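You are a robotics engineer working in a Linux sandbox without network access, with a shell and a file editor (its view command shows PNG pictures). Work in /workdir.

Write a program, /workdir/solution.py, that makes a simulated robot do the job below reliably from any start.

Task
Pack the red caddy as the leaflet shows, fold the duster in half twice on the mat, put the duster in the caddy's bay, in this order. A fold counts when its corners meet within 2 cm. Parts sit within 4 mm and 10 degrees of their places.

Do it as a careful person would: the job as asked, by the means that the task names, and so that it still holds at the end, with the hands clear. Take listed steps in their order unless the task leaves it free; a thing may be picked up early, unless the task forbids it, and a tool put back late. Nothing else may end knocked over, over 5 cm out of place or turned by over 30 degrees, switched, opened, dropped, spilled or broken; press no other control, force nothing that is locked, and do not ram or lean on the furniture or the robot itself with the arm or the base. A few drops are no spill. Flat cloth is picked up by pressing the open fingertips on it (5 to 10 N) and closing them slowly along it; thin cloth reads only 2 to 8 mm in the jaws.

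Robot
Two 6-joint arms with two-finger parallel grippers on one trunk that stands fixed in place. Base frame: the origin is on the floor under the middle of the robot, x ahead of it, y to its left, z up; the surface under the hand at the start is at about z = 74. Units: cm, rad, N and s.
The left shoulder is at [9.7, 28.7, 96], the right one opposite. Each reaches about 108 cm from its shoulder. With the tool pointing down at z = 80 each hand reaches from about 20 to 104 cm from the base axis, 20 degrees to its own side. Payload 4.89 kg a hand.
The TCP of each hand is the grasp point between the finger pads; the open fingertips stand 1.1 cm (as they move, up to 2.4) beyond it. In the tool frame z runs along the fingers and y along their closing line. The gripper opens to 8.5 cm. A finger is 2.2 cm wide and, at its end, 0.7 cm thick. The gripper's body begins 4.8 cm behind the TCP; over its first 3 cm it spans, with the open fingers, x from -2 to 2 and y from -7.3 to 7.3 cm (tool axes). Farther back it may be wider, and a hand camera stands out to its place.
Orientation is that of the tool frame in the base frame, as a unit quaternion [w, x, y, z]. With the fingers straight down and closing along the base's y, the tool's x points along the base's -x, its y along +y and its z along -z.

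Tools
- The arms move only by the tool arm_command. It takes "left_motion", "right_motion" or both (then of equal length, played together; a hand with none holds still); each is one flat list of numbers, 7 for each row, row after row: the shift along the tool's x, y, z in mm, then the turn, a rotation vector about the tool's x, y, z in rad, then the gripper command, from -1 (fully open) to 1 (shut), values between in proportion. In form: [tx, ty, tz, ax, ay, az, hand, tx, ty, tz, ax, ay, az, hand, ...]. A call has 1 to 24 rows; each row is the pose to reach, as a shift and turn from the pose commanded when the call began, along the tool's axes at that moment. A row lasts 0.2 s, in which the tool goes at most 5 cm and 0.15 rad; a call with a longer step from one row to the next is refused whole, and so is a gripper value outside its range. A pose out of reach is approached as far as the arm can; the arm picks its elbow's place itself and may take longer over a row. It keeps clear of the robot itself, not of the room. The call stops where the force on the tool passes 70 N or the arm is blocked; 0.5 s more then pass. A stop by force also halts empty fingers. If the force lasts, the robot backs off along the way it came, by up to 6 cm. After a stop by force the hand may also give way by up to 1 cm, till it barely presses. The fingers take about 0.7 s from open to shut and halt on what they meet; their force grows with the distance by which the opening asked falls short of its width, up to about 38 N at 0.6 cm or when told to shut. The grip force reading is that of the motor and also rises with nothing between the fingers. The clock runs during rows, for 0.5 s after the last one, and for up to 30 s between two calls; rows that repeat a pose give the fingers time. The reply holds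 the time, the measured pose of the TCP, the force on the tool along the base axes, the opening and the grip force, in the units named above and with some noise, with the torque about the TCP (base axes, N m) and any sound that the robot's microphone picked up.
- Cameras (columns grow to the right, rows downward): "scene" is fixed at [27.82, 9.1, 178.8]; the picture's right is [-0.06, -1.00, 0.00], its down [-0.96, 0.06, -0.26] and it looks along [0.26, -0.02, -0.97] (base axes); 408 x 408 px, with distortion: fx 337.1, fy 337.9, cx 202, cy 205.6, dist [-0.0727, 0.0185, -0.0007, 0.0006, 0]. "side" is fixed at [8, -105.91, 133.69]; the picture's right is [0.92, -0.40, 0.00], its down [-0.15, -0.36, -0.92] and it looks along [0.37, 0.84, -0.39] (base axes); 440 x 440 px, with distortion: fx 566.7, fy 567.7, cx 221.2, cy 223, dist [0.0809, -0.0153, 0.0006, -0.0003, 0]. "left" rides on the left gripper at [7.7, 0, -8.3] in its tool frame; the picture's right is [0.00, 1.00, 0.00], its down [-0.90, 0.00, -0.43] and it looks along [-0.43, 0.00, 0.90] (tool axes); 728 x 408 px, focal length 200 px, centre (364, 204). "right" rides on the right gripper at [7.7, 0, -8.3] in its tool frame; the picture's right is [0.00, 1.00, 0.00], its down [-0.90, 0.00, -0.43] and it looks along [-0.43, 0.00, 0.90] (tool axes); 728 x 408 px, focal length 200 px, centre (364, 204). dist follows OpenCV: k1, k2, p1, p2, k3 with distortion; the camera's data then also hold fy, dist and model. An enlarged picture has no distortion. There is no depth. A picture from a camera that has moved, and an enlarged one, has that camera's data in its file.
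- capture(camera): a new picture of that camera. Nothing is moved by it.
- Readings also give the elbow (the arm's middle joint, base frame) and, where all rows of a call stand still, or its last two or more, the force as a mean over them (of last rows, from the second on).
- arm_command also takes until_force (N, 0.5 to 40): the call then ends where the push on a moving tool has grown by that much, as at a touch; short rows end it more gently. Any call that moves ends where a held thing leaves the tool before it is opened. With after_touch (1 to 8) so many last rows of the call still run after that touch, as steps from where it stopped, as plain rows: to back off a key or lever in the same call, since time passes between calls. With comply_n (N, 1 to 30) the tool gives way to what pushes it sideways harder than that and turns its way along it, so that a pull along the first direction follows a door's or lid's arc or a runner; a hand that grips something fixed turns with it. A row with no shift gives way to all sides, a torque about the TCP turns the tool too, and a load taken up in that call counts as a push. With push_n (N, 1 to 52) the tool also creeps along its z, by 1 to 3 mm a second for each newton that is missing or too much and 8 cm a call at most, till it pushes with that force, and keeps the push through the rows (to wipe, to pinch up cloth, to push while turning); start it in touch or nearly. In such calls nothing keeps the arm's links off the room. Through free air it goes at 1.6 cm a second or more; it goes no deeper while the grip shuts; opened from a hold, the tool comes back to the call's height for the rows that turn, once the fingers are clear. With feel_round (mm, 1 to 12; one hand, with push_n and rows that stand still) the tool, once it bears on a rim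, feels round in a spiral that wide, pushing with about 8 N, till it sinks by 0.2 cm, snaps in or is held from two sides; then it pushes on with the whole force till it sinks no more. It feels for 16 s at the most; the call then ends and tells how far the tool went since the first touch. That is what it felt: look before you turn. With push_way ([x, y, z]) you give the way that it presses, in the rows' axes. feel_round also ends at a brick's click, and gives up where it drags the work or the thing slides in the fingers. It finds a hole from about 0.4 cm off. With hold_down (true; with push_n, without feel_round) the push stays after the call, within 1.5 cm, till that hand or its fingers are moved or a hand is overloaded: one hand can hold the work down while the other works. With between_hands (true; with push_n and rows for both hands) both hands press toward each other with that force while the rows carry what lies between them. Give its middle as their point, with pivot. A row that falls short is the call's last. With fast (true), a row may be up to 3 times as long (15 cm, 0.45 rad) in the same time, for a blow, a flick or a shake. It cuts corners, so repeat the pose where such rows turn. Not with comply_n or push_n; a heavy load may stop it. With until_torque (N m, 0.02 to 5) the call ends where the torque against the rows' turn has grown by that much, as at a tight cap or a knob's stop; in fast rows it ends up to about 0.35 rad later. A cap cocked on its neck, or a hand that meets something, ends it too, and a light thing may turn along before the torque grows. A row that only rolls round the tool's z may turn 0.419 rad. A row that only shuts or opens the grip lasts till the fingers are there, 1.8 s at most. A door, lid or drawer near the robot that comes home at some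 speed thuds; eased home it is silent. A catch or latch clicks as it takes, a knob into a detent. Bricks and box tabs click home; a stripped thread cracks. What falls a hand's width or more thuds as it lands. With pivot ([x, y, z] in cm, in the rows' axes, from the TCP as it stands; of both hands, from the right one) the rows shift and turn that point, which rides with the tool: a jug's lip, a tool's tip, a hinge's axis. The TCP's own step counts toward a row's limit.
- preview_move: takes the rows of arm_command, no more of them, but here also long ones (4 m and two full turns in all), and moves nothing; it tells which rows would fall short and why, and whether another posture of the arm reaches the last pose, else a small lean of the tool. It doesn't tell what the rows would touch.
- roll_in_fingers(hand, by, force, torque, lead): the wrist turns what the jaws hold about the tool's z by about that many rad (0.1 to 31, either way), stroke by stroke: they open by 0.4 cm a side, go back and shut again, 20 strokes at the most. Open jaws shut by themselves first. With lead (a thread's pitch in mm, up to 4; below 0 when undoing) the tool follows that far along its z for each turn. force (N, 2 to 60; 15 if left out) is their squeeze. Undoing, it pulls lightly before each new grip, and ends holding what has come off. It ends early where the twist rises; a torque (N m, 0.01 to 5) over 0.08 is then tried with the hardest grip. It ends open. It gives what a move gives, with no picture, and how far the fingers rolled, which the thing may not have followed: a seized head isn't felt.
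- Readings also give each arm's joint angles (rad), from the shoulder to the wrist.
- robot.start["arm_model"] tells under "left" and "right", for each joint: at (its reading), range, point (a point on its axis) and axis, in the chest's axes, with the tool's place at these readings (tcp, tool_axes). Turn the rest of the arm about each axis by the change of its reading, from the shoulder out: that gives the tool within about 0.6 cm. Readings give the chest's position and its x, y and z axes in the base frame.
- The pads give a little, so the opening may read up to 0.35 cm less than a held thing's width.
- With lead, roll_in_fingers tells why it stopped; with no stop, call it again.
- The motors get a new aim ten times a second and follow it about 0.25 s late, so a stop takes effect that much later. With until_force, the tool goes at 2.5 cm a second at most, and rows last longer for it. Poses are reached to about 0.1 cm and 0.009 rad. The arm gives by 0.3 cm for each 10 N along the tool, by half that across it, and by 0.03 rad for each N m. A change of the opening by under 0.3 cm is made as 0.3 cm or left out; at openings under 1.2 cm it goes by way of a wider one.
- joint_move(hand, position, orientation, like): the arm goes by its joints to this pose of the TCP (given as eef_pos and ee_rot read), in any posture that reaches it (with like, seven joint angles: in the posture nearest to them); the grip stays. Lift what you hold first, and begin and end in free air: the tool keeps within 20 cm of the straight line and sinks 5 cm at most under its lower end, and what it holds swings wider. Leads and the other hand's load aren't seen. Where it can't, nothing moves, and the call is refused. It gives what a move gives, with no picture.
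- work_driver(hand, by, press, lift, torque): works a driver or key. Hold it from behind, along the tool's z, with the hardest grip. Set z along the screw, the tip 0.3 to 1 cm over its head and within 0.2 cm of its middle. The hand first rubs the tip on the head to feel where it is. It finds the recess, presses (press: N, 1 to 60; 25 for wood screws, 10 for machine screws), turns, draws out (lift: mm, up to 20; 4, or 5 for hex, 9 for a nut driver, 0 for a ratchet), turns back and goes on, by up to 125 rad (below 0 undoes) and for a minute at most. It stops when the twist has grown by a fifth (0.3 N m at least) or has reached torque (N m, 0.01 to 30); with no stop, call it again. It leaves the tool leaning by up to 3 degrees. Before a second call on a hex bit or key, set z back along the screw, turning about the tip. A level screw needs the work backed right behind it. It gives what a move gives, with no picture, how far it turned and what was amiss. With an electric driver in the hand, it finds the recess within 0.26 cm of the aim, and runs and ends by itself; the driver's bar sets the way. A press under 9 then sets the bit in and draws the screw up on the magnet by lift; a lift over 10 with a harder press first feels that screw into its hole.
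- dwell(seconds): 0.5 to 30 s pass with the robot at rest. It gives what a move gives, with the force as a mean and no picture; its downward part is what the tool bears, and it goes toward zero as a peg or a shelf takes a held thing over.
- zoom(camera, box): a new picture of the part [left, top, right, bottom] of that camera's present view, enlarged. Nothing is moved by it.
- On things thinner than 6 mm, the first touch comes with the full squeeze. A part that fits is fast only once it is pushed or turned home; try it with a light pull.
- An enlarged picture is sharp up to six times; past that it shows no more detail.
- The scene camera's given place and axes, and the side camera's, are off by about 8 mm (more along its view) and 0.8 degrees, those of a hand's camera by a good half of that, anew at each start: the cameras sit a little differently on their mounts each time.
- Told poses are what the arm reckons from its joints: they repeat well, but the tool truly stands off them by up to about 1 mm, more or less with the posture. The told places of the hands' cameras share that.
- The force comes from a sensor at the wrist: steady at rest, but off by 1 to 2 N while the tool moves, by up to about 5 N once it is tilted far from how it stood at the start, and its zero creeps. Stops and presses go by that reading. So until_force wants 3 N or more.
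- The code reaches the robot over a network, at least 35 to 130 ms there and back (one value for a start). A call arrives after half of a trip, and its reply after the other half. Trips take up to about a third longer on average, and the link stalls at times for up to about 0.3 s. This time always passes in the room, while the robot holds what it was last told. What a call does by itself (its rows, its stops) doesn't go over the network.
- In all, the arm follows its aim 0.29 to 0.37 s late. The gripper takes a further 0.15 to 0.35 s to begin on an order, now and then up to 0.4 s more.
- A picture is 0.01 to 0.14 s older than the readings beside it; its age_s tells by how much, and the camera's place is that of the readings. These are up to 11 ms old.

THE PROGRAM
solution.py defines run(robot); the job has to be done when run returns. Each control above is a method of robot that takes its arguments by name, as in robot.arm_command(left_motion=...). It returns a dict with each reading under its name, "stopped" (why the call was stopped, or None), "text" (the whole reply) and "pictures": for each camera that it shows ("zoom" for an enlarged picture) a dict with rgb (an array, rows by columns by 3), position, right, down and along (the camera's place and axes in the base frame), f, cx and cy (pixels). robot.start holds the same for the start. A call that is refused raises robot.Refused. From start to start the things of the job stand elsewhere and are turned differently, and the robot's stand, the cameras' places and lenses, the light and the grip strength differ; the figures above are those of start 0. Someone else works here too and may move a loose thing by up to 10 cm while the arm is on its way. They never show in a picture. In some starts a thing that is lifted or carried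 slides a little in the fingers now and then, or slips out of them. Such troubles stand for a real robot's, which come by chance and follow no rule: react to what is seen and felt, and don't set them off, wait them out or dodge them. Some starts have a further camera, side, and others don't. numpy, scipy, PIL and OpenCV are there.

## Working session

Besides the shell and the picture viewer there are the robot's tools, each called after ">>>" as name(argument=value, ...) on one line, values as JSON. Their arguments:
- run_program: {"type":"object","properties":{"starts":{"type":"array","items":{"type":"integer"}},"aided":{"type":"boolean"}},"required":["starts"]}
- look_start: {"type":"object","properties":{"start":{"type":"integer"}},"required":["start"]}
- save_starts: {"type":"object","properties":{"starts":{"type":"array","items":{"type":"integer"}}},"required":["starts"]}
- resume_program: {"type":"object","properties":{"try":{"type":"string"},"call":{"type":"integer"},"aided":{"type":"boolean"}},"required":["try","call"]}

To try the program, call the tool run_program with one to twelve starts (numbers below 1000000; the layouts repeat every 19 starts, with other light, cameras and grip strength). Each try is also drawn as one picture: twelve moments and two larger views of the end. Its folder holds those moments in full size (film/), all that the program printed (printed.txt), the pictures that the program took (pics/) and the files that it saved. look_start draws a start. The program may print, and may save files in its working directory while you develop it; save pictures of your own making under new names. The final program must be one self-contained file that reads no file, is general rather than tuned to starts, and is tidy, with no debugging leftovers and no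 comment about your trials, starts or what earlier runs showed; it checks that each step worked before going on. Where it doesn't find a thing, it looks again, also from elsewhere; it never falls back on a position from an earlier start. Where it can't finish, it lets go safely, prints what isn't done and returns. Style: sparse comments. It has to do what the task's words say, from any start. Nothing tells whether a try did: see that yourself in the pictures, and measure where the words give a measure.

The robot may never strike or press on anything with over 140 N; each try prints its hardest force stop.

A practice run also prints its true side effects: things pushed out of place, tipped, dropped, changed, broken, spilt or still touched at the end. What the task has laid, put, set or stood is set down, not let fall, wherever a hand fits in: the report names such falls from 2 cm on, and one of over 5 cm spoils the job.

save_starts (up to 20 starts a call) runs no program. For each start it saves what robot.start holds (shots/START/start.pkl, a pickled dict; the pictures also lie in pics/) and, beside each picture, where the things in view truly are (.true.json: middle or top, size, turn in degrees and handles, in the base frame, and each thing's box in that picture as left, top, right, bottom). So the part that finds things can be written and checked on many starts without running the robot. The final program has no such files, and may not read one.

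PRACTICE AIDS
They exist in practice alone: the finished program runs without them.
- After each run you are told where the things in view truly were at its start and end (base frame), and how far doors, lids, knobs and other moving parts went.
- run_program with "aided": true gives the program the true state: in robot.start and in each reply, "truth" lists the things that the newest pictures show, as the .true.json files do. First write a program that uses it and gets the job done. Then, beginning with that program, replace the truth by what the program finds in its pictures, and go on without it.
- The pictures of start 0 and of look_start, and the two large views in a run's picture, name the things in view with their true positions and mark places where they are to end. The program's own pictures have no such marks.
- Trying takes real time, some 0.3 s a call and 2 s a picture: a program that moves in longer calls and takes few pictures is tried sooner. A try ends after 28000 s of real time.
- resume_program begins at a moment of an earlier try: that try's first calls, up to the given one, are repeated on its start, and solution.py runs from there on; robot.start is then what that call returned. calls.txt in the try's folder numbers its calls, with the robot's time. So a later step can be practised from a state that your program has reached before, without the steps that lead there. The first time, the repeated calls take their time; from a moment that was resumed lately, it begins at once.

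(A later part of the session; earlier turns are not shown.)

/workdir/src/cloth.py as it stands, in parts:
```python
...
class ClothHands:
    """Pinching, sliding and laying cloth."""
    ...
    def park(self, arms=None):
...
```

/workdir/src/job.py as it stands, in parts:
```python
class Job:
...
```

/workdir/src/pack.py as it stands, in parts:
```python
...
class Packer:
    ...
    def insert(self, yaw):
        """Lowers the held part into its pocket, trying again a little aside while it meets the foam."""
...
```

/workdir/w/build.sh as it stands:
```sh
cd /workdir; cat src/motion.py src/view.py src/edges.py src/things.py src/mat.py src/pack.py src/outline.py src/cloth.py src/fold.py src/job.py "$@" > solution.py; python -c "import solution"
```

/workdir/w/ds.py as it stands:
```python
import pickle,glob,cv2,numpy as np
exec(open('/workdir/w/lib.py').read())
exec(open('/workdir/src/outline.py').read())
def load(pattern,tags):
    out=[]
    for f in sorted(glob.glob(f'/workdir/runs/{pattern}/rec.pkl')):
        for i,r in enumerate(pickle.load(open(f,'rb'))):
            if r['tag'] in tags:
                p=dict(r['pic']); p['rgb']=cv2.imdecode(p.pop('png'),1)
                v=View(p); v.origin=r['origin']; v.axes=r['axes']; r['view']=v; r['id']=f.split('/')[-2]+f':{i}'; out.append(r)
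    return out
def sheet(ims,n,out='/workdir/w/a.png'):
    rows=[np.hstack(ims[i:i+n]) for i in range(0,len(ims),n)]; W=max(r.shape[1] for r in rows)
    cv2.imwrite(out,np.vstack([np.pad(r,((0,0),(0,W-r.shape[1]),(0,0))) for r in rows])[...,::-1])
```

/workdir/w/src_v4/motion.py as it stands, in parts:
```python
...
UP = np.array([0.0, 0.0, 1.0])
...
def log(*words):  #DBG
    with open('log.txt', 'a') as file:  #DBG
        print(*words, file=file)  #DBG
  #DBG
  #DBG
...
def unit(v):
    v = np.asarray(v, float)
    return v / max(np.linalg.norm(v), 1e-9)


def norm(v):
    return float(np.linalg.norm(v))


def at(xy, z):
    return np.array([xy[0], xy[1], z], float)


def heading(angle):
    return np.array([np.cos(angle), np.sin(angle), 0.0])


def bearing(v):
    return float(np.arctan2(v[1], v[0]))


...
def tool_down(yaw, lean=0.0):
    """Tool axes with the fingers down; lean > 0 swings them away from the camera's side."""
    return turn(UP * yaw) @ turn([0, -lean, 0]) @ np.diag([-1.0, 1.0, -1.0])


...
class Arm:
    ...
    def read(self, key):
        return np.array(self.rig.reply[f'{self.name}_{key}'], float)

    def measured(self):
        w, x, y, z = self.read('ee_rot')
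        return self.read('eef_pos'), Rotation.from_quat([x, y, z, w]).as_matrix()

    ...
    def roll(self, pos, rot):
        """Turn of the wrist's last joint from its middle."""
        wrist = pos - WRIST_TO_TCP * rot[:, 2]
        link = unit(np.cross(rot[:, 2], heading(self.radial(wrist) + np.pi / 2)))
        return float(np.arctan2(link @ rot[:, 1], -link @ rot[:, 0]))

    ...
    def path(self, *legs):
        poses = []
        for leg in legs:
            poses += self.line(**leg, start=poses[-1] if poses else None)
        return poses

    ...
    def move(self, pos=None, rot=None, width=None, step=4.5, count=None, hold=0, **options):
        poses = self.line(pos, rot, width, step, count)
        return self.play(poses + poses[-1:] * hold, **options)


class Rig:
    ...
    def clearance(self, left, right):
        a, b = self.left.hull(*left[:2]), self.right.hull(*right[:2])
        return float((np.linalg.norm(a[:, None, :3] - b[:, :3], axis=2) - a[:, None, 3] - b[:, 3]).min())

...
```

View /workdir/w/a.png

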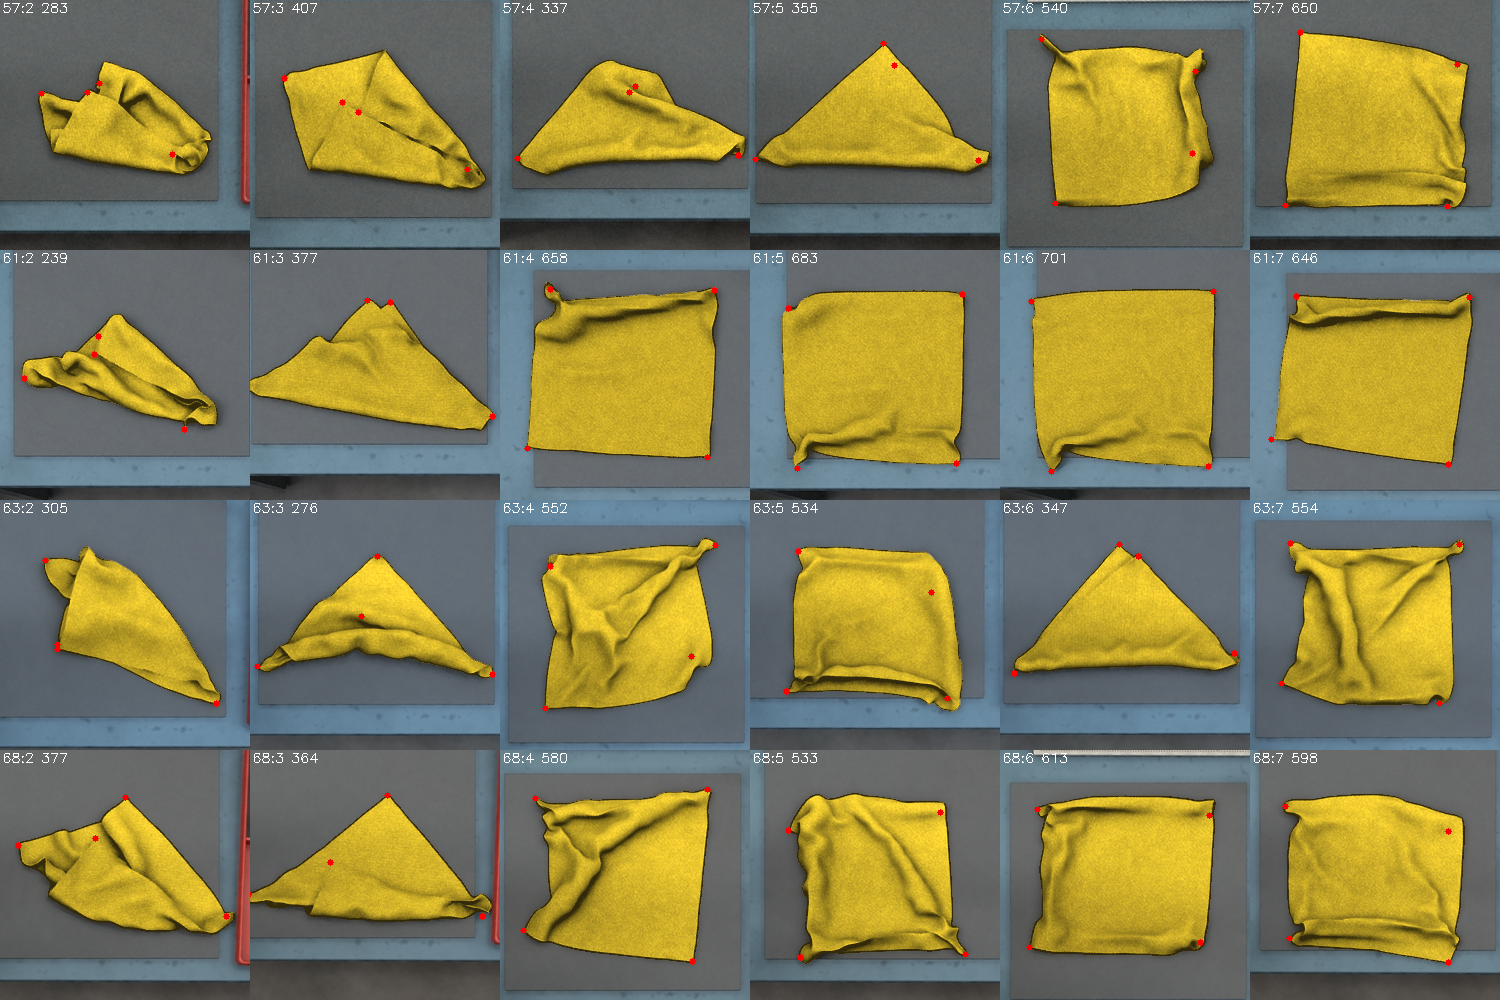

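```bash
cd /workdir; cp solution.py w/solution_113.py; cat > solution.py <<'E'
import time
def run(robot):
    t=time.time(); robot.dwell(seconds=8); print('wall',t%10000,time.time()%10000)
E
```

```text
(no output)
```

>>> run_program(starts=[0], aided=true)

```text
start 0: the program ran to its end; ended at 9 s after 1 calls; force stops 0; side effects: none; picture: runs/114_start0/film.png
truly, at the start (base frame, cm): breakdown caddy middle [56.3, -24.0, 75.3], turned -90.0 degrees; chain lube can middle [66.0, -3.5, 79.4], turned -90.0 degrees; brake fluid bottle middle [66.0, 18.5, 78.4], turned -90.0 degrees; bulb carton middle [66.0, 7.5, 77.3], turned -90.0 degrees; patch tin middle [55.5, 7.5, 75.7], turned -90.0 degrees; fuse carton middle [45.5, -3.5, 75.6], turned -90.0 degrees; tape roll middle [55.5, 18.5, 75.4], turned -90.0 degrees; spark plug carton middle [55.5, -3.5, 75.6], turned -90.0 degrees; box spanner middle [45.5, 12.5, 75.5], turned -90.0 degrees; duster middle [71.2, 39.6, 75.9], its own corners [[62.3, 42.9, 74.5], [66.5, 39.5, 74.1], [67.9, 34.3, 75.4], [75.4, 49.8, 74.1]], 27% lying open; mat top [55.5, 7.5, 74.5], turned -90.0 degrees; caddy's bay top [47.7, -23.9, 74.3], turned -90.0 degrees; rubber mat middle [55.5, 7.5, 74.2], turned -90.0 degrees; leaflet middle [85.9, 1.3, 87.3], turned -90.0 degrees
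truly, at the end (base frame, cm): breakdown caddy middle [56.3, -24.0, 75.3], turned -90.0 degrees; chain lube can middle [66.0, -3.5, 79.4], turned -90.0 degrees; brake fluid bottle middle [66.0, 18.5, 78.4], turned -90.0 degrees; bulb carton middle [66.0, 7.5, 77.3], turned -90.0 degrees; patch tin middle [55.5, 7.5, 75.7], turned -90.0 degrees; fuse carton middle [45.5, -3.5, 75.6], turned -90.0 degrees; tape roll middle [55.5, 18.5, 75.4], turned -90.0 degrees; spark plug carton middle [55.5, -3.5, 75.6], turned -90.0 degrees; box spanner middle [45.5, 12.5, 75.5], turned -90.0 degrees; duster middle [71.2, 39.6, 75.9], its own corners [[62.3, 42.9, 74.5], [66.5, 39.5, 74.1], [67.9, 34.3, 75.4], [75.4, 49.8, 74.1]], 27% lying open; mat top [55.5, 7.5, 74.5], turned -90.0 degrees; caddy's bay top [47.7, -23.9, 74.3], turned -90.0 degrees; rubber mat middle [55.5, 7.5, 74.2], turned -90.0 degrees; leaflet middle [85.9, 1.3, 87.3], turned -90.0 degrees
wall 2974.9273262023926 2984.311049222946
```

>>> run_program(starts=[1], aided=true)

```text
start 1: the program ran to its end; ended at 9 s after 1 calls; force stops 0; side effects: none; picture: runs/115_start1/film.png
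truly, at the start (base frame, cm): breakdown caddy middle [55.0, -39.9, 75.3], turned -90.0 degrees; chain lube can middle [64.7, -18.7, 79.4], turned -90.0 degrees; brake fluid bottle middle [64.5, 3.3, 78.4], turned -90.0 degrees; bulb carton middle [64.6, -7.7, 77.3], turned -90.0 degrees; patch tin middle [54.1, -7.8, 75.7], turned -90.0 degrees; fuse carton middle [44.2, -18.9, 75.6], turned -90.0 degrees; tape roll middle [54.0, 3.2, 75.4], turned -90.0 degrees; spark plug carton middle [54.2, -18.8, 75.6], turned -90.0 degrees; box spanner middle [44.0, -2.9, 75.5], turned -90.0 degrees; duster middle [71.8, 25.6, 75.9], its own corners [[65.6, 32.8, 75.6], [69.7, 25.7, 74.1], [67.7, 20.9, 74.8], [77.0, 33.2, 74.1]], 25% lying open; mat top [54.1, -7.8, 74.5], turned -90.0 degrees; caddy's bay top [46.4, -39.9, 74.3], turned -90.0 degrees; rubber mat middle [54.1, -7.8, 74.2], turned -90.0 degrees; leaflet middle [85.7, -12.3, 87.3], turned -91.0 degrees
truly, at the end (base frame, cm): breakdown caddy middle [55.0, -39.9, 75.3], turned -90.0 degrees; chain lube can middle [64.7, -18.7, 79.4], turned -90.0 degrees; brake fluid bottle middle [64.5, 3.3, 78.4], turned -90.0 degrees; bulb carton middle [64.6, -7.7, 77.3], turned -90.0 degrees; patch tin middle [54.1, -7.8, 75.7], turned -90.0 degrees; fuse carton middle [44.2, -18.9, 75.6], turned -90.0 degrees; tape roll middle [54.0, 3.2, 75.4], turned -90.0 degrees; spark plug carton middle [54.2, -18.8, 75.6], turned -90.0 degrees; box spanner middle [44.0, -2.9, 75.5], turned -90.0 degrees; duster middle [71.8, 25.6, 75.9], its own corners [[65.6, 32.8, 75.6], [69.7, 25.7, 74.1], [67.7, 20.9, 74.8], [77.0, 33.2, 74.1]], 25% lying open; mat top [54.1, -7.8, 74.5], turned -90.0 degrees; caddy's bay top [46.4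, -39.9, 74.3], turned -90.0 degrees; rubber mat middle [54.1, -7.8, 74.2], turned -90.0 degrees; leaflet middle [85.7, -12.3, 87.3], turned -91.0 degrees
wall 3025.3704612255096 3030.6045660972595
```

```bash
cd /workdir; cat runs/11[45]_*/printed.txt; ls -la --time-style=full-iso runs/11[45]_*/printed.txt; cat w/fake.py
```

```text
wall 2974.9273262023926 2984.311049222946
wall 3025.3704612255096 3030.6045660972595
-rw-r--r-- 1 agent agent 42 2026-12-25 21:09:44.308097890 +0000 runs/114_start0/printed.txt
-rw-r--r-- 1 agent agent 43 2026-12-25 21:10:30.604099583 +0000 runs/115_start1/printed.txt
# kinematic dry run of the cloth code on a recorded picture, to catch slips of the pen
import sys,pickle; sys.path.insert(0,'/workdir')
exec(open('/workdir/w/ds.py').read())
import solution as S, numpy as np, os
os.chdir('/tmp')
st=pickle.load(open('/workdir/shots/10/start.pkl','rb'))
class Robot:
    class Refused(Exception): pass
    def __init__(s): s.start=st; s.r=dict(st); s.n=0; s.view=None
    def arm_command(s,**k):
        s.r=dict(s.r); s.r['stopped']=None
        for h in ('left','right'):
            m=k.get(h+'_motion')
            if m is None: continue
            m=np.reshape(m,(-1,7)); assert len(m)<=24
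            d=np.diff(np.vstack([np.zeros(7),m]),axis=0); lim=3 if k.get('fast') else 1
            assert np.linalg.norm(d[:,:3],axis=1).max()<=50*lim,d
            w,x,y,z=s.r[h+'_ee_rot']; R=S.Rotation.from_quat([x,y,z,w]).as_matrix()
            s.r[h+'_eef_pos']=np.array(s.r[h+'_eef_pos'])+R@m[-1,:3]/10
            x,y,z,w=S.Rotation.from_matrix(R@S.turn(m[-1,3:6])).as_quat(); s.r[h+'_ee_rot']=[w,x,y,z]
            s.r[h+'_opening']=max(0.3,(1-m[-1,6])*4.25)
        s.r['clock']+=0.2*len(k.get('left_motion') or k.get('right_motion'))/7+0.6
        return s.r
    def capture(s,camera): return dict(pictures={camera:st['pictures'][camera]})
    def zoom(s,camera,box): return dict(pictures={'zoom':s.view.picture})
rb=Robot(); job=S.Job(rb)
fl=load('110_start48',['flat'])[0]; sp=load('112_start48',['strip'])[-1]; pk=load('112_start48',['packet'])[-1]
job.mat,job.caddy=fl['mat'],fl['caddy']
for p in S.PARTS: p.pos=job.packer.seat(p); p.rot=S.turn(S.UP*job.caddy[2])
job.packer.packed=list(S.PARTS)
job.stand_aside(job.rig.left); job.stand_aside(job.rig.right)
d=S.Duster(job); rb.view=fl['view']; o=d.look()
def T(tag,f):
    import time; t=time.time(); c=rb.r['clock']; r=f(); print(tag,r if not isinstance(r,S.Outline) else 'outline',f"sim {rb.r['clock']-c:.0f} cpu {time.time()-t:.1f}"); d.hands.park()
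T('iron',lambda:d.iron(o,False)); T('edge',lambda:d.open_further(o,'edge')); T('tip',lambda:d.open_further(o,'tip')); T('flank',lambda:d.open_further(o,'flank'))
T('fold1',lambda:d.fold_once(o)); rb.view=sp['view']; T('hems',d.even_hems); s=d.look_closely(); T('fold2',lambda:d.fold_again(s))
rb.view=pk['view']; T('corners',d.even_corners); p=d.look_closely(); T('gap',lambda:d.corner_gap(p,d.first_way)); T('bay',lambda:d.put_in_bay(p))
job.packer.track_caddy=lambda v:True
T('seen',d.seen_in_bay); T('withdraw',job.withdraw)
```

```bash
cd /workdir; sed -n '/PACKED/,$p' runs/113_start59/log.txt | cut -c1-170 | sed -n 14,40p; grep -n "" runs/113_start59/calls.txt | awk -F'[ ]+' '{print}' | grep -n " 6[0-3][0-9]\.[0-9]" | cut -c1-200 | head -30; grep -h "FLAT" runs/110_*/log.txt | cut -c1-140
```

```text
   pinch left 1.6 4.2 1.8 w 0.2 [(0, [1.9, -0.0, -0.5])]
   taut 21.1 way -1 [0.2, 0.23]
round 3 area 428 t 353.3 [[37.1, 9.5, 74.8], [59.3, -3.0, 76.1], [60.3, -10.5, 75.1], [38.0, -14.1, 74.6]] 0.56 [7.6, 22.6, 23.6, 24.1, 25.5, 30.6]
  tip
   pinch left 1.6 4.2 1.8 w 0.39 [(2, [0.5, 0.0, 0.0])]
round 4 area 226 t 381.3 [[52.2, 11.7, 76.1], [53.1, -2.7, 74.6], [44.1, -16.2, 75.7], [49.1, 3.0, 75.7]] 0.31 [7.0, 9.2, 14.5, 16.3, 19.8, 29.1]
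  tip
   pinch left 1.6 4.2 1.8 w 0.2 [(0, [-1.5, 0.1, -2.2])]
round 5 area 286 t 407.1 [[45.3, -16.8, 78.1], [48.6, -2.3, 74.7], [52.4, 7.8, 74.8], [48.0, 0.0, 75.7]] 0.38 [2.6, 9.0, 10.8, 15.3, 17.2, 25.8]
  flank
   pinch left 1.6 6.0 4.2 w 0.31 []
round 6 area 235 t 436.4 [[45.6, -3.9, 75.5], [40.4, 5.8, 75.7], [51.4, -7.3, 74.6], [39.7, -12.1, 75.2]] 0.3 [6.8, 10.1, 11.0, 12.7, 17.1, 17.9]
  tip
   pinch left 1.6 4.2 1.8 w 0.23 [(1, [1.4, -0.0, -1.6])]
round 7 area 316 t 468.4 [[49.1, 3.0, 74.6], [40.9, -16.8, 75.1], [46.0, 3.1, 75.2], [60.7, 7.3, 74.9]] 0.41 [3.2, 12.4, 15.3, 20.5, 21.4, 31.2]
  kite
   pinch right 1.6 4.2 1.8 w 0.23 [(1, [1.2, 0.0, -0.8])]
   pinch left 1.6 4.2 1.8 w 0.16 [(3, [-0.8, 0.0, -0.9])]
   taut 32.7 way -1 [0.16, 0.23]
round 8 area 380 t 507.7 [[60.1, -2.1, 74.6], [42.0, -20.1, 74.6], [58.0, -1.3, 74.6], [41.1, 14.9, 74.6]] 0.49 [2.2, 23.4, 24.7, 25.5, 25.5, 35.0]
  triangle
   slid 4.1 t 521.0 [[64.3, -2.0, 74.6], [43.3, -19.6, 74.6], [58.0, -1.3, 74.6], [43.0, 14.2, 74.6]] 0.56 [6.3, 21.6, 23.5, 26.8, 27.4, 33.8]
   pinch left 1.6 4.2 1.8 w 0.2 [(0, [2.2, 0.1, 0.4]), (2, [-4.6, -0.5, 1.8])]
   pinch right 1.6 4.2 1.8 w 0.0 [(1, [1.3, -1.7, 2.2])]
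   pinch right 1.6 5.5 2.8 w 0.23 [(1, [1.8, -0.7, 1.0])]
   taut 23.0 way 1 [0.2, 0.23]
round 9 area 569 t 571.5 [[66.8, 11.4, 74.6], [67.1, -14.6, 74.6], [49.6, -13.3, 74.6], [43.4, 8.9, 74.6]] 0.74 [17.5, 23.0, 23.5, 26.0, 30.1, 33.4]
309:309:309 600.2 s arm_command
310:310:310 601.9 s arm_command
311:311:311 603.4 s arm_command
312:312:312 604.5 s arm_command
313:313:313 605.5 s arm_command
314:314:314 607.3 s arm_command
315:315:315 608.2 s arm_command
316:316:316 609.9 s arm_command
317:317:317 611.4 s arm_command
318:318:318 612.5 s arm_command
319:319:319 613.5 s arm_command
320:320:320 615.4 s arm_command
321:321:321 616.3 s arm_command
322:322:322 618.0 s arm_command
323:323:323 619.5 s arm_command
324:324:324 620.6 s arm_command
325:325:325 621.7 s arm_command
326:326:326 623.7 s arm_command
327:327:327 624.5 s arm_command
328:328:328 625.4 s arm_command
329:329:329 626.9 s arm_command
330:330:330 628.0 s arm_command
331:331:331 628.0 s zoom
332:332:332 629.1 s arm_command
333:333:333 630.6 s arm_command
334:334:334 631.7 s arm_command
335:335:335 632.8 s arm_command
336:336:336 634.5 s arm_command
337:337:337 635.4 s arm_command
338:338:338 637.1 s arm_command
FLAT {0: 'Bb', 1: 'Tb', 2: 'Ta', 3: 'Ba'} [27.6 27.7 27.4 27. ] diag 38.6 39.0 z [-0.3  0.   0.4  1. ]
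FLAT {0: 'Ta', 1: 'Ba', 2: 'Bb', 3: 'Tb'} [25.9 27.6 27.6 27.5] diag 37.8 39.0 z [ 0.  -0.2 -0.4  0. ]
FLAT {0: 'Ba', 1: 'Ta', 2: 'Tb', 3: 'Bb'} [27.2 26.  27.3 27.1] diag 39.2 36.9 z [-0.6  0.4  0.  -0.4]
FLAT {0: 'Ba', 1: 'Bb', 2: 'Tb', 3: 'Ta'} [27.6 27.5 27.7 27.5] diag 39.1 38.9 z [ 0.   0.6  0.4 -0.3]
FLAT {0: 'Tb', 1: 'Bb', 2: 'Ba', 3: 'Ta'} [27.2 27.1 27.6 27.4] diag 39.1 38.2 z [ 0.6  1.3  0.3 -0.3]
FLAT {0: 'Ba', 1: 'Bb', 2: 'Tb', 3: 'Ta'} [27.1 27.1 27.6 27.5] diag 38.4 38.9 z [0.5 0.7 0.5 0. ]
FLAT {0: 'Ba', 1: 'Ta', 2: 'Tb', 3: 'Bb'} [26.8 27.6 27.6 26.7] diag 38.6 38.3 z [0.1 0.9 0.3 0.5]
FLAT {0: 'Tb', 1: 'Ta', 2: 'Ba', 3: 'Bb'} [27.  27.8 27.8 27.2] diag 38.6 39.0 z [0.  0.  0.1 0.2]
FLAT {0: 'Ba', 1: 'Bb', 2: 'Tb', 3: 'Ta'} [27.5 27.3 26.2 26.5] diag 38.6 37.3 z [0.1 0.7 0.6 0.8]
FLAT {0: 'Ta', 1: 'Tb', 2: 'Bb', 3: 'Ba'} [26.2 27.2 27.8 27.1] diag 38.2 38.4 z [1.3 1.3 0.  0. ]
FLAT {0: 'Tb', 1: 'Ta', 2: 'Ba', 3: 'Bb'} [27.4 27.6 27.5 27.5] diag 38.9 38.9 z [0.6 0.  0.  0.9]
FLAT {0: 'Ba', 1: 'Ta', 2: 'Tb', 3: 'Bb'} [26.8 27.3 27.4 27.1] diag 38.7 38.1 z [-0.5  1.2  0.2 -0.2]
```

```bash
cd /workdir; sed -n '/round 9 area 569/,$p' runs/113_start59/log.txt | cut -c1-170 | sed -n 1,16p; for d in runs/110_*; do echo $d $(sed -n '/PACKED/,/FLAT/p' $d/log.txt | grep -o "^  [a-z]\+\|^round [0-9]* area [0-9]*\| t [0-9]*" | sed 's/round [0-9]* area//' | tr -d '\n' | tr -s ' ' | sed 's/ t [0-9]*\(.\{12\}\)/\1/g'); done; cat > /tmp/c.py <<'E'
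import sys,pickle; sys.path.insert(0,'/workdir')
exec(open('/workdir/w/solution_113.py').read())
st=pickle.load(open('/workdir/shots/10/start.pkl','rb'))
class R: start=st
rig=Rig(R)
for mx,my in ((52,-2),(60,2.5),(70,-7),(55,7)):
  for name,(a,b) in dict(left=((14,14),(-14,14)),right=((14,-14),(-14,-14)),near=((-14,14),(-14,-14))).items():
    a=np.add(a,(mx,my));b=np.add(b,(mx,my)); u=unit(b-a); a=a+2*u;b=b-2*u; out=[]
    for l,r in ((a,b),(b,a)):
        facing=bearing(l-r)-np.pi/2
        for off in (0,np.pi/4,-np.pi/4):
            out.append(rig.clearance((at(l,77),tool_down(facing-np.pi/2+off)),(at(r,77),tool_down(facing+np.pi/2-off))))
    print(mx,my,name,np.round(out,1))
E
python3 /tmp/c.py
```

```text
round 9 area 569 t 571.5 [[66.8, 11.4, 74.6], [67.1, -14.6, 74.6], [49.6, -13.3, 74.6], [43.4, 8.9, 74.6]] 0.74 [17.5, 23.0, 23.5, 26.0, 30.1, 33.4]
  edge
   pinch left 1.6 4.2 1.8 w 0.27 [(0, [1.4, -0.1, 1.2])]
   pinch right 1.6 4.2 1.8 w 0.0 []
   pinch right 1.6 5.5 2.8 w 0.0 []
   pinch right 1.6 6.0 4.2 w 0.0 []
   pinch right 0.0 6.0 5.2 w 0.0 []
round 10 area 355 t 628.0 [[67.2, 11.8, 74.6], [66.3, -14.4, 74.6], [49.5, -13.3, 74.6], [43.3, 9.0, 74.6]] 0.74 [16.8, 23.1, 24.1, 26.2, 30.7, 32.8]
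  tip
   pinch left 1.6 4.2 1.8 w 0.0 []
   pinch left 1.6 5.5 2.8 w 0.0 []
   pinch left 1.6 6.0 4.2 w 0.0 []
   pinch left 0.0 6.0 5.2 w 0.0 []
round 11 area 351 t 659.6 [[67.2, 11.8, 74.6], [66.3, -14.4, 74.6], [49.5, -13.3, 74.6], [43.3, 9.0, 74.6]] 0.74 [16.8, 23.1, 24.1, 26.2, 30.7, 32.8]
  tip
   pinch left 1.6 4.2 1.8 w 0.0 []
runs/110_start38 201 fetch 204 t 346 tip 316 kite 328 t 417 kite 348 triangle t 471 762 iron 770 t 538 iron 767 iron 770 t 577
runs/110_start39 192 fetch 284 t 258 kite 330 triangle t 323 685 iron 691 t 404 edge 750 iron 762 t 484 iron 774 iron 776 t 523 iron 767 edge 313 t 599 kite 379 triangle t 652 671 iron 680 t 739 edge 750 iron 755 t 804 iron 770 iron 769 t 844 edge 746 iron 753 t 935 iron 764 edge 258 t 1020 kite 246 kite 256 t 1123 flank 361 tip 423 t 1181 kite 437 triangle t 1232 646 iron 650 t 1300 edge 740 iron 747 t 1376 iron 756 iron 758 t 1416 iron 762 edge 699 t 1482 iron 703 iron 721 t 1524 edge 736 iron 739 t 1616 iron 711 edge 746 t 1686 iron 751 iron 742 t 1728 flank 275 tip 499 t 1782 edge 581 edge 710 t 1905 iron 721 iron 744 t 1945 iron 755 t 1973
runs/110_start40 187 fetch 303 t 277 tip 236 tip 283 t 341 flank 167 tip 306 t 395 kite 336 triangle t 456 744 iron 755 t 523 iron 760 iron 762 t 564 edge 745 iron 753 t 644 edge 511 edge 519 t 725 edge 749 iron 760 t 792 flank 439 triangle t 833 635 edge 622 t 948 edge 743 iron 746 t 1013 iron 767 iron 772 t 1054
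runs/110_start41 210 fetch 303 t 259 kite 358 triangle t 323 682 edge 652 t 440 edge 721 edge 760 t 525 iron 774 iron 774 t 567 iron 766 iron 777 t 607 iron 781 edge 778 t 672 iron 781 iron 781 t 713 iron 783 iron 776 t 753 iron 777 t 780
runs/110_start42 187 fetch 346 t 334 kite 365 triangle t 406 621 edge 667 t 558 edge 663 edge 754 t 677 iron 757 iron 740 t 720 iron 758 iron 738 t 764 edge 762 iron 769 t 843 iron 775 t 859
runs/110_start43 213 fetch 291 t 260 tip 292 tip 437 t 313 kite 424 triangle t 366 758 iron 767 t 434 iron 769 iron 773 t 474 iron 771 edge 714 t 539 iron 729 iron 753 t 579 iron 761 iron 761 t 622 edge 678 edge 730 t 750 iron 742 iron 759 t 795 edge 714 iron 726 t 874 iron 746 iron 753 t 912 flank 326 tip 441 t 965 triangle 753 t 1024 iron 763 edge 752 t 1090 iron 760 edge 741 t 1161 iron 758 iron 760 t 1204 edge 761 iron 763 t 1276 iron 768 iron 771 t 1317 edge 746 iron 747 t 1401 iron 766 flank 378 t 1447 kite 367 triangle t 1502 763 iron 769 t 1568 iron 770 iron 776 t 1609 iron 761 edge 735 t 1650 iron 744 iron 743 t 1688 iron 750 iron 744 t 1724 edge 695 iron 745 t 1807 iron 747 iron 752 t 1846 iron 760 t 1861
runs/110_start44 195 fetch 213 t 377 tip 312 tip 310 t 442 kite 476 edge 729 t 542 iron 737 iron 771 t 585 iron 777 t 610
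runs/110_start46 180 fetch 216 t 264 tip 432 kite 412 t 346 triangle 775 t 402 iron 778 iron 772 t 443 iron 775 iron 777 t 483
runs/110_start47 208 fetch 287 t 303 tip 286 kite 348 t 405 triangle 629 t 460 edge 759 iron 767 t 533 iron 771 iron 769 t 572 iron 773 edge 735 t 609 edge 566 edge 757 t 695 iron 768 iron 775 t 733 iron 776 iron 774 t 769 iron 776 t 791
runs/110_start48 207 fetch 279 t 241 tip 375 kite 427 t 314 triangle 633 t 389 edge 736 iron 765 t 482 iron 779 iron 787 t 523
runs/110_start51 207 fetch 277 t 395 tip 219 tip 283 t 457 flank 293 tip 355 t 512 kite 320 triangle t 578 600 edge 752 t 694 iron 759 iron 766 t 738 iron 768 edge 730 t 818 iron 748 iron 761 t 861 iron 765 edge 686 t 939 iron 694 iron 753 t 984 iron 761 iron 772 t 1027 edge 726 iron 758 t 1122 iron 735 flank 302 t 1164 tip 369 kite 378 t 1231 triangle 687 t 1290 edge 740 iron 759 t 1387 iron 773 iron 765 t 1427 edge 768 iron 771 t 1494 iron 771 iron 775 t 1536 edge 768 iron 771 t 1612 iron 748 edge 699 t 1682 iron 717 iron 705 t 1725 iron 720 iron 698 t 1768 flank 332 tip 347 t 1824 tip 329 flank 315 t 1879 tip 264 kite 337 t 1962 triangle 684 t 2018 iron 766 iron 725 t 2060 iron 744 iron 750 t 2103 iron 749 edge 758 t 2171 iron 776 iron 772 t 2214 iron 772 t 2241 iron
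runs/110_start52
52 -2 left [4.6 4.6 4.6 6.6 6.6 6.6]
52 -2 right [6.9 6.9 6.9 4.4 4.4 4.4]
52 -2 near [15.  13.7 13.7 -8.3 -8.3 -8.3]
60 2.5 left [4.3 4.3 4.3 6.5 6.5 6.5]
60 2.5 right [6.1 6.1 6.1 4.5 4.5 4.5]
60 2.5 near [15.  13.7 13.7 -8.6 -8.6 -8.6]
70 -7 left [4.6 4.6 4.6 5.4 5.4 5.4]
70 -7 right [6.4 6.4 6.4 4.1 4.1 4.1]
70 -7 near [15.  13.7 13.7 -9.5 -9.5 -9.5]
55 7 left [4.1 4.1 4.1 7.1 7.1 7.1]
55 7 right [6.  6.  6.  4.9 4.9 4.9]
55 7 near [15.  13.7 13.7 -9.7 -9.7 -9.7]
```

```bash
cd /workdir; cat > src/e37.py <<'E'

def run(robot):
    job=Job(robot); rig=job.rig; L,R=rig.left,rig.right
    rng=np.random.default_rng(int(robot.start['pictures']['scene']['rgb'].sum())%100000)
    job.mat=np.array([52,-2,0.]); job.caddy=np.array([52,-33,0.]); h=ClothHands(job)
    def cl(): return round(rig.clearance(L.measured(),R.measured()),1)
    for k in range(3):
        h.park()
        far,near=(L,R) if rng.random()<0.6 else (R,L)
        x=rng.uniform(62,75); y=rng.choice([11,-14]); a=rng.uniform(-0.2,0.2)
        y1,y2=rng.choice([0,np.pi/4,-np.pi/4],2)
        def rot(arm,p,yaw): return min((tool_down(yaw),tool_down(yaw+np.pi)),key=lambda r:10*max(0,abs(arm.roll(p,r))-2.7)-(1 if arm is far else -1)*r[0,0])
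        p=np.array([x,y,91.]); far.move(p,rot(far,p,y1))
        q=p-heading(a)*24; q[2]=89
        s=near.move(q+[0,near.side*12,4],rot(near,q,y2)); c0=cl()
        s=s or near.move(q,step=2); c1=cl()
        if not s:
            s=near.move(p-heading(a)*12,step=0.8)
        log('far',far.name,round(x),y,np.round([y1,y2],1),'clear',c0,c1,cl(),'gap',round(norm(far.pos-near.pos),1),s,'|',rig.reply['text'][:160].replace('\n',' ') if k==0 else '')
        h.park(); ok=[round(abs(arm.pos[1]+2)) for arm in (L,R)]
        log('   park',ok,cl())
        if min(ok)<35:
            for arm,other in ((near,far),(far,near)):
                for name,d in (('away',unit(at(arm.pos-other.pos,0))),('side',np.array([0,arm.side,0.])),('up',UP)):
                    p0=arm.pos.copy(); arm.move(arm.pos+4*d,step=1); log('   ',arm.name,name,round(norm(arm.read('eef_pos')-p0),1),cl(),rig.reply['text'][:100].replace('\n',' '))
            h.park(); log('   park',[round(abs(arm.pos[1]+2)) for arm in (L,R)],cl())
E
sh w/build.sh src/e37.py
```

```text
(no output)
```

>>> run_program(starts=[0,1,2,3,5,6], aided=true)

```text
start 0: the program ran to its end; ended at 56 s after 19 calls; force stops 0; side effects: none; picture: runs/116_start0/film.png
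truly, at the start (base frame, cm): breakdown caddy middle [56.3, -24.0, 75.3], turned -90.0 degrees; chain lube can middle [66.0, -3.5, 79.4], turned -90.0 degrees; brake fluid bottle middle [66.0, 18.5, 78.4], turned -90.0 degrees; bulb carton middle [66.0, 7.5, 77.3], turned -90.0 degrees; patch tin middle [55.5, 7.5, 75.7], turned -90.0 degrees; fuse carton middle [45.5, -3.5, 75.6], turned -90.0 degrees; tape roll middle [55.5, 18.5, 75.4], turned -90.0 degrees; spark plug carton middle [55.5, -3.5, 75.6], turned -90.0 degrees; box spanner middle [45.5, 12.5, 75.5], turned -90.0 degrees; duster middle [71.2, 39.6, 75.9], its own corners [[62.3, 42.9, 74.5], [66.5, 39.5, 74.1], [67.9, 34.3, 75.4], [75.4, 49.8, 74.1]], 27% lying open; mat top [55.5, 7.5, 74.5], turned -90.0 degrees; caddy's bay top [47.7, -23.9, 74.3], turned -90.0 degrees; rubber mat middle [55.5, 7.5, 74.2], turned -90.0 degrees; leaflet middle [85.9, 1.3, 87.3], turned -90.0 degrees
truly, at the end (base frame, cm): breakdown caddy middle [56.3, -24.0, 75.3], turned -90.0 degrees; chain lube can middle [66.0, -3.5, 79.4], turned -90.0 degrees; brake fluid bottle middle [66.0, 18.5, 78.4], turned -90.0 degrees; bulb carton middle [66.0, 7.5, 77.3], turned -90.0 degrees; patch tin middle [55.5, 7.5, 75.7], turned -90.0 degrees; fuse carton middle [45.5, -3.5, 75.6], turned -90.0 degrees; tape roll middle [55.5, 18.5, 75.4], turned -90.0 degrees; spark plug carton middle [55.5, -3.5, 75.6], turned -90.0 degrees; box spanner middle [45.5, 12.5, 75.5], turned -90.0 degrees; duster middle [71.2, 39.6, 75.9], its own corners [[62.3, 42.9, 74.5], [66.5, 39.5, 74.1], [67.9, 34.3, 75.4], [75.4, 49.8, 74.1]], 27% lying open; mat top [55.5, 7.5, 74.5], turned -90.0 degrees; caddy's bay top [47.7, -23.9, 74.3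], turned -90.0 degrees; rubber mat middle [55.5, 7.5, 74.2], turned -90.0 degrees

start 1: the program ran to its end; ended at 52 s after 18 calls; force stops 0; side effects: none; picture: runs/116_start1/film.png
truly, at the start (base frame, cm): breakdown caddy middle [55.0, -39.9, 75.3], turned -90.0 degrees; chain lube can middle [64.7, -18.7, 79.4], turned -90.0 degrees; brake fluid bottle middle [64.5, 3.3, 78.4], turned -90.0 degrees; bulb carton middle [64.6, -7.7, 77.3], turned -90.0 degrees; patch tin middle [54.1, -7.8, 75.7], turned -90.0 degrees; fuse carton middle [44.2, -18.9, 75.6], turned -90.0 degrees; tape roll middle [54.0, 3.2, 75.4], turned -90.0 degrees; spark plug carton middle [54.2, -18.8, 75.6], turned -90.0 degrees; box spanner middle [44.0, -2.9, 75.5], turned -90.0 degrees; duster middle [71.8, 25.6, 75.9], its own corners [[65.6, 32.8, 75.6], [69.7, 25.7, 74.1], [67.7, 20.9, 74.8], [77.0, 33.2, 74.1]], 25% lying open; mat top [54.1, -7.8, 74.5], turned -90.0 degrees; caddy's bay top [46.4, -39.9, 74.3], turned -90.0 degrees; rubber mat middle [54.1, -7.8, 74.2], turned -90.0 degrees; leaflet middle [85.7, -12.3, 87.3], turned -91.0 degrees
truly, at the end (base frame, cm): breakdown caddy middle [55.0, -39.9, 75.3], turned -90.0 degrees; chain lube can middle [64.7, -18.7, 79.4], turned -90.0 degrees; brake fluid bottle middle [64.5, 3.3, 78.4], turned -90.0 degrees; bulb carton middle [64.6, -7.7, 77.3], turned -90.0 degrees; patch tin middle [54.1, -7.8, 75.7], turned -90.0 degrees; fuse carton middle [44.2, -18.9, 75.6], turned -90.0 degrees; tape roll middle [54.0, 3.2, 75.4], turned -90.0 degrees; spark plug carton middle [54.2, -18.8, 75.6], turned -90.0 degrees; box spanner middle [44.0, -2.9, 75.5], turned -90.0 degrees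; duster middle [71.8, 25.6, 75.9], its own corners [[65.6, 32.8, 75.6], [69.7, 25.7, 74.1], [67.7, 20.9, 74.8], [77.0, 33.2, 74.1]], 25% lying open; mat top [54.1, -7.8, 74.5], turned -90.0 degrees; caddy's bay top [46.4, -39.9, 74.3], turned -90.0 degrees; rubber mat middle [54.1, -7.8, 74.2], turned -90.0 degrees

start 2: the program ran to its end; ended at 65 s after 26 calls; force stops 0; side effects: none; picture: runs/116_start2/film.png
truly, at the start (base frame, cm): breakdown caddy middle [49.9, -32.5, 75.3], turned -91.0 degrees; chain lube can middle [61.0, -13.5, 79.4], turned -90.0 degrees; brake fluid bottle middle [61.0, 8.5, 78.4], turned -90.0 degrees; bulb carton middle [61.0, -2.5, 77.3], turned -90.0 degrees; patch tin middle [50.5, -2.5, 75.7], turned -90.0 degrees; fuse carton middle [40.5, -13.5, 75.6], turned -90.0 degrees; tape roll middle [50.5, 8.5, 75.4], turned -90.0 degrees; spark plug carton middle [50.5, -13.5, 75.6], turned -90.0 degrees; box spanner middle [40.5, 2.5, 75.5], turned -90.0 degrees; duster middle [63.1, 28.6, 75.9], its own corners [[56.5, 35.2, 75.5], [61.1, 28.3, 74.1], [57.8, 23.9, 74.4], [68.7, 35.8, 74.1]], 25% lying open; mat top [50.5, -2.5, 74.5], turned -90.0 degrees; caddy's bay top [41.3, -32.4, 74.3], turned -91.0 degrees; leaflet middle [81.0, -8.5, 87.3], turned -92.0 degrees; rubber mat middle [50.5, -2.5, 74.2], turned -90.0 degrees
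truly, at the end (base frame, cm): breakdown caddy middle [49.9, -32.5, 75.3], turned -91.0 degrees; chain lube can middle [61.0, -13.5, 79.4], turned -90.0 degrees; brake fluid bottle middle [61.0, 8.5, 78.4], turned -90.0 degrees; bulb carton middle [61.0, -2.5, 77.3], turned -90.0 degrees; patch tin middle [50.5, -2.5, 75.7], turned -90.0 degrees; fuse carton middle [40.5, -13.5, 75.6], turned -90.0 degrees; tape roll middle [50.5, 8.5, 75.4], turned -90.0 degrees; spark plug carton middle [50.5, -13.5, 75.6], turned -90.0 degrees; box spanner middle [40.5, 2.5, 75.5], turned -90.0 degrees; duster middle [63.1, 28.6, 75.9], its own corners [[56.5, 35.2, 75.5], [61.1, 28.3, 74.1], [57.8, 23.9, 74.4], [68.7, 35.8, 74.1]], 25% lying open; mat top [50.5, -2.5, 74.5], turned -90.0 degrees; caddy's bay top [41.3, -32.4, 74.3], turned -91.0 degrees

start 3: the program ran to its end; ended at 62 s after 25 calls; force stops 0; side effects: none; picture: runs/116_start3/film.png
truly, at the start (base frame, cm): breakdown caddy middle [70.0, -34.3, 75.3], turned -86.0 degrees; chain lube can middle [81.0, -13.5, 79.4], turned -90.0 degrees; brake fluid bottle middle [81.0, 8.5, 78.4], turned -90.0 degrees; bulb carton middle [81.0, -2.5, 77.3], turned -90.0 degrees; patch tin middle [70.5, -2.5, 75.7], turned -90.0 degrees; fuse carton middle [60.5, -13.5, 75.6], turned -90.0 degrees; tape roll middle [70.5, 8.5, 75.4], turned -90.0 degrees; spark plug carton middle [70.5, -13.5, 75.6], turned -90.0 degrees; box spanner middle [60.5, 2.5, 75.5], turned -90.0 degrees; duster middle [78.6, 28.3, 75.8], its own corners [[70.7, 33.3, 76.7], [76.2, 28.5, 74.2], [73.7, 23.4, 74.6], [85.8, 36.0, 74.1]], 27% lying open; mat top [70.5, -2.5, 74.5], turned -90.0 degrees; caddy's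 bay top [61.4, -34.9, 74.3], turned -86.0 degrees; rubber mat middle [70.5, -2.5, 74.2], turned -90.0 degrees
truly, at the end (base frame, cm): breakdown caddy middle [70.0, -34.3, 75.3], turned -86.0 degrees; chain lube can middle [81.0, -13.5, 79.4], turned -90.0 degrees; brake fluid bottle middle [81.0, 8.5, 78.4], turned -90.0 degrees; bulb carton middle [81.0, -2.5, 77.3], turned -90.0 degrees; patch tin middle [70.5, -2.5, 75.7], turned -90.0 degrees; fuse carton middle [60.5, -13.5, 75.6], turned -90.0 degrees; tape roll middle [70.5, 8.5, 75.4], turned -90.0 degrees; spark plug carton middle [70.5, -13.5, 75.6], turned -90.0 degrees; box spanner middle [60.5, 2.5, 75.5], turned -90.0 degrees; duster middle [78.6, 28.3, 75.8], its own corners [[70.7, 33.3, 76.7], [76.2, 28.5, 74.2], [73.7, 23.4, 74.6], [85.8, 36.0, 74.1]], 27% lying open; mat top [70.5, -2.5, 74.5], turned -90.0 degrees; caddy's bay top [61.4, -34.9, 74.3], turned -86.0 degrees

start 5: the program ran to its end; ended at 72 s after 32 calls; force stops 0; side effects: none; picture: runs/116_start5/film.png
truly, at the start (base frame, cm): breakdown caddy middle [60.2, -28.7, 75.3], turned -90.0 degrees; chain lube can middle [71.0, -8.5, 79.4], turned -90.0 degrees; brake fluid bottle middle [71.0, 13.5, 78.4], turned -90.0 degrees; bulb carton middle [71.0, 2.5, 77.3], turned -90.0 degrees; patch tin middle [60.5, 2.5, 75.7], turned -90.0 degrees; fuse carton middle [50.5, -8.5, 75.6], turned -90.0 degrees; tape roll middle [60.5, 13.5, 75.4], turned -90.0 degrees; spark plug carton middle [60.5, -8.5, 75.6], turned -90.0 degrees; box spanner middle [50.5, 7.5, 75.5], turned -90.0 degrees; duster middle [76.6, 35.6, 75.8], its own corners [[68.4, 39.9, 76.0], [74.2, 35.1, 74.1], [72.6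, 29.3, 75.3], [81.1, 46.1, 74.0]], 29% lying open; mat top [60.5, 2.5, 74.5], turned -90.0 degrees; caddy's bay top [51.6, -28.7, 74.3], turned -90.0 degrees; rubber mat middle [60.5, 2.5, 74.2], turned -90.0 degrees; leaflet middle [91.2, -1.6, 87.3], turned -85.0 degrees
truly, at the end (base frame, cm): breakdown caddy middle [60.2, -28.7, 75.3], turned -90.0 degrees; chain lube can middle [71.0, -8.5, 79.4], turned -90.0 degrees; brake fluid bottle middle [71.0, 13.5, 78.4], turned -90.0 degrees; bulb carton middle [71.0, 2.5, 77.3], turned -90.0 degrees; patch tin middle [60.5, 2.5, 75.7], turned -90.0 degrees; fuse carton middle [50.5, -8.5, 75.6], turned -90.0 degrees; tape roll middle [60.5, 13.5, 75.4], turned -90.0 degrees; spark plug carton middle [60.5, -8.5, 75.6], turned -90.0 degrees; box spanner middle [50.5, 7.5, 75.5], turned -90.0 degrees; duster middle [76.6, 35.6, 75.8], its own corners [[68.4, 39.9, 76.0], [74.2, 35.1, 74.1], [72.6, 29.3, 75.3], [81.1, 46.1, 74.0]], 29% lying open; mat top [60.5, 2.5, 74.5], turned -90.0 degrees; caddy's bay top [51.6, -28.7, 74.3], turned -90.0 degrees

start 6: the program ran to its end; ended at 64 s after 25 calls; force stops 0; side effects: none; picture: runs/116_start6/film.png
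truly, at the start (base frame, cm): breakdown caddy middle [70.2, -39.2, 75.3], turned -92.0 degrees; chain lube can middle [81.0, -18.5, 79.4], turned -90.0 degrees; brake fluid bottle middle [81.0, 3.5, 78.4], turned -90.0 degrees; bulb carton middle [81.0, -7.5, 77.3], turned -90.0 degrees; patch tin middle [70.5, -7.5, 75.7], turned -90.0 degrees; fuse carton middle [60.5, -18.5, 75.6], turned -90.0 degrees; tape roll middle [70.5, 3.5, 75.4], turned -90.0 degrees; spark plug carton middle [70.5, -18.5, 75.6], turned -90.0 degrees; box spanner middle [60.5, -2.5, 75.5], turned -90.0 degrees; duster middle [86.0, 26.5, 75.9], its own corners [[78.4, 31.8, 75.6], [84.0, 25.6, 74.1], [84.3, 19.1, 78.2], [90.0, 36.2, 73.9]], 26% lying open; mat top [70.5, -7.5, 74.5], turned -90.0 degrees; caddy's bay top [61.7, -38.9, 74.3], turned -92.0 degrees; rubber mat middle [70.5, -7.5, 74.2], turned -90.0 degrees
truly, at the end (base frame, cm): breakdown caddy middle [70.2, -39.2, 75.3], turned -92.0 degrees; chain lube can middle [81.0, -18.5, 79.4], turned -90.0 degrees; brake fluid bottle middle [81.0, 3.5, 78.4], turned -90.0 degrees; bulb carton middle [81.0, -7.5, 77.3], turned -90.0 degrees; patch tin middle [70.5, -7.5, 75.7], turned -90.0 degrees; fuse carton middle [60.5, -18.5, 75.6], turned -90.0 degrees; tape roll middle [70.5, 3.5, 75.4], turned -90.0 degrees; spark plug carton middle [70.5, -18.5, 75.6], turned -90.0 degrees; box spanner middle [60.5, -2.5, 75.5], turned -90.0 degrees; duster middle [86.0, 26.5, 75.9], its own corners [[78.4, 31.8, 75.6], [84.0, 25.6, 74.1], [84.3, 19.1, 78.2], [90.0, 36.2, 73.9]], 26% lying open; mat top [70.5, -7.5, 74.5], turned -90.0 degrees; caddy's bay top [61.7, -38.9, 74.3], turned -92.0 degrees
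```

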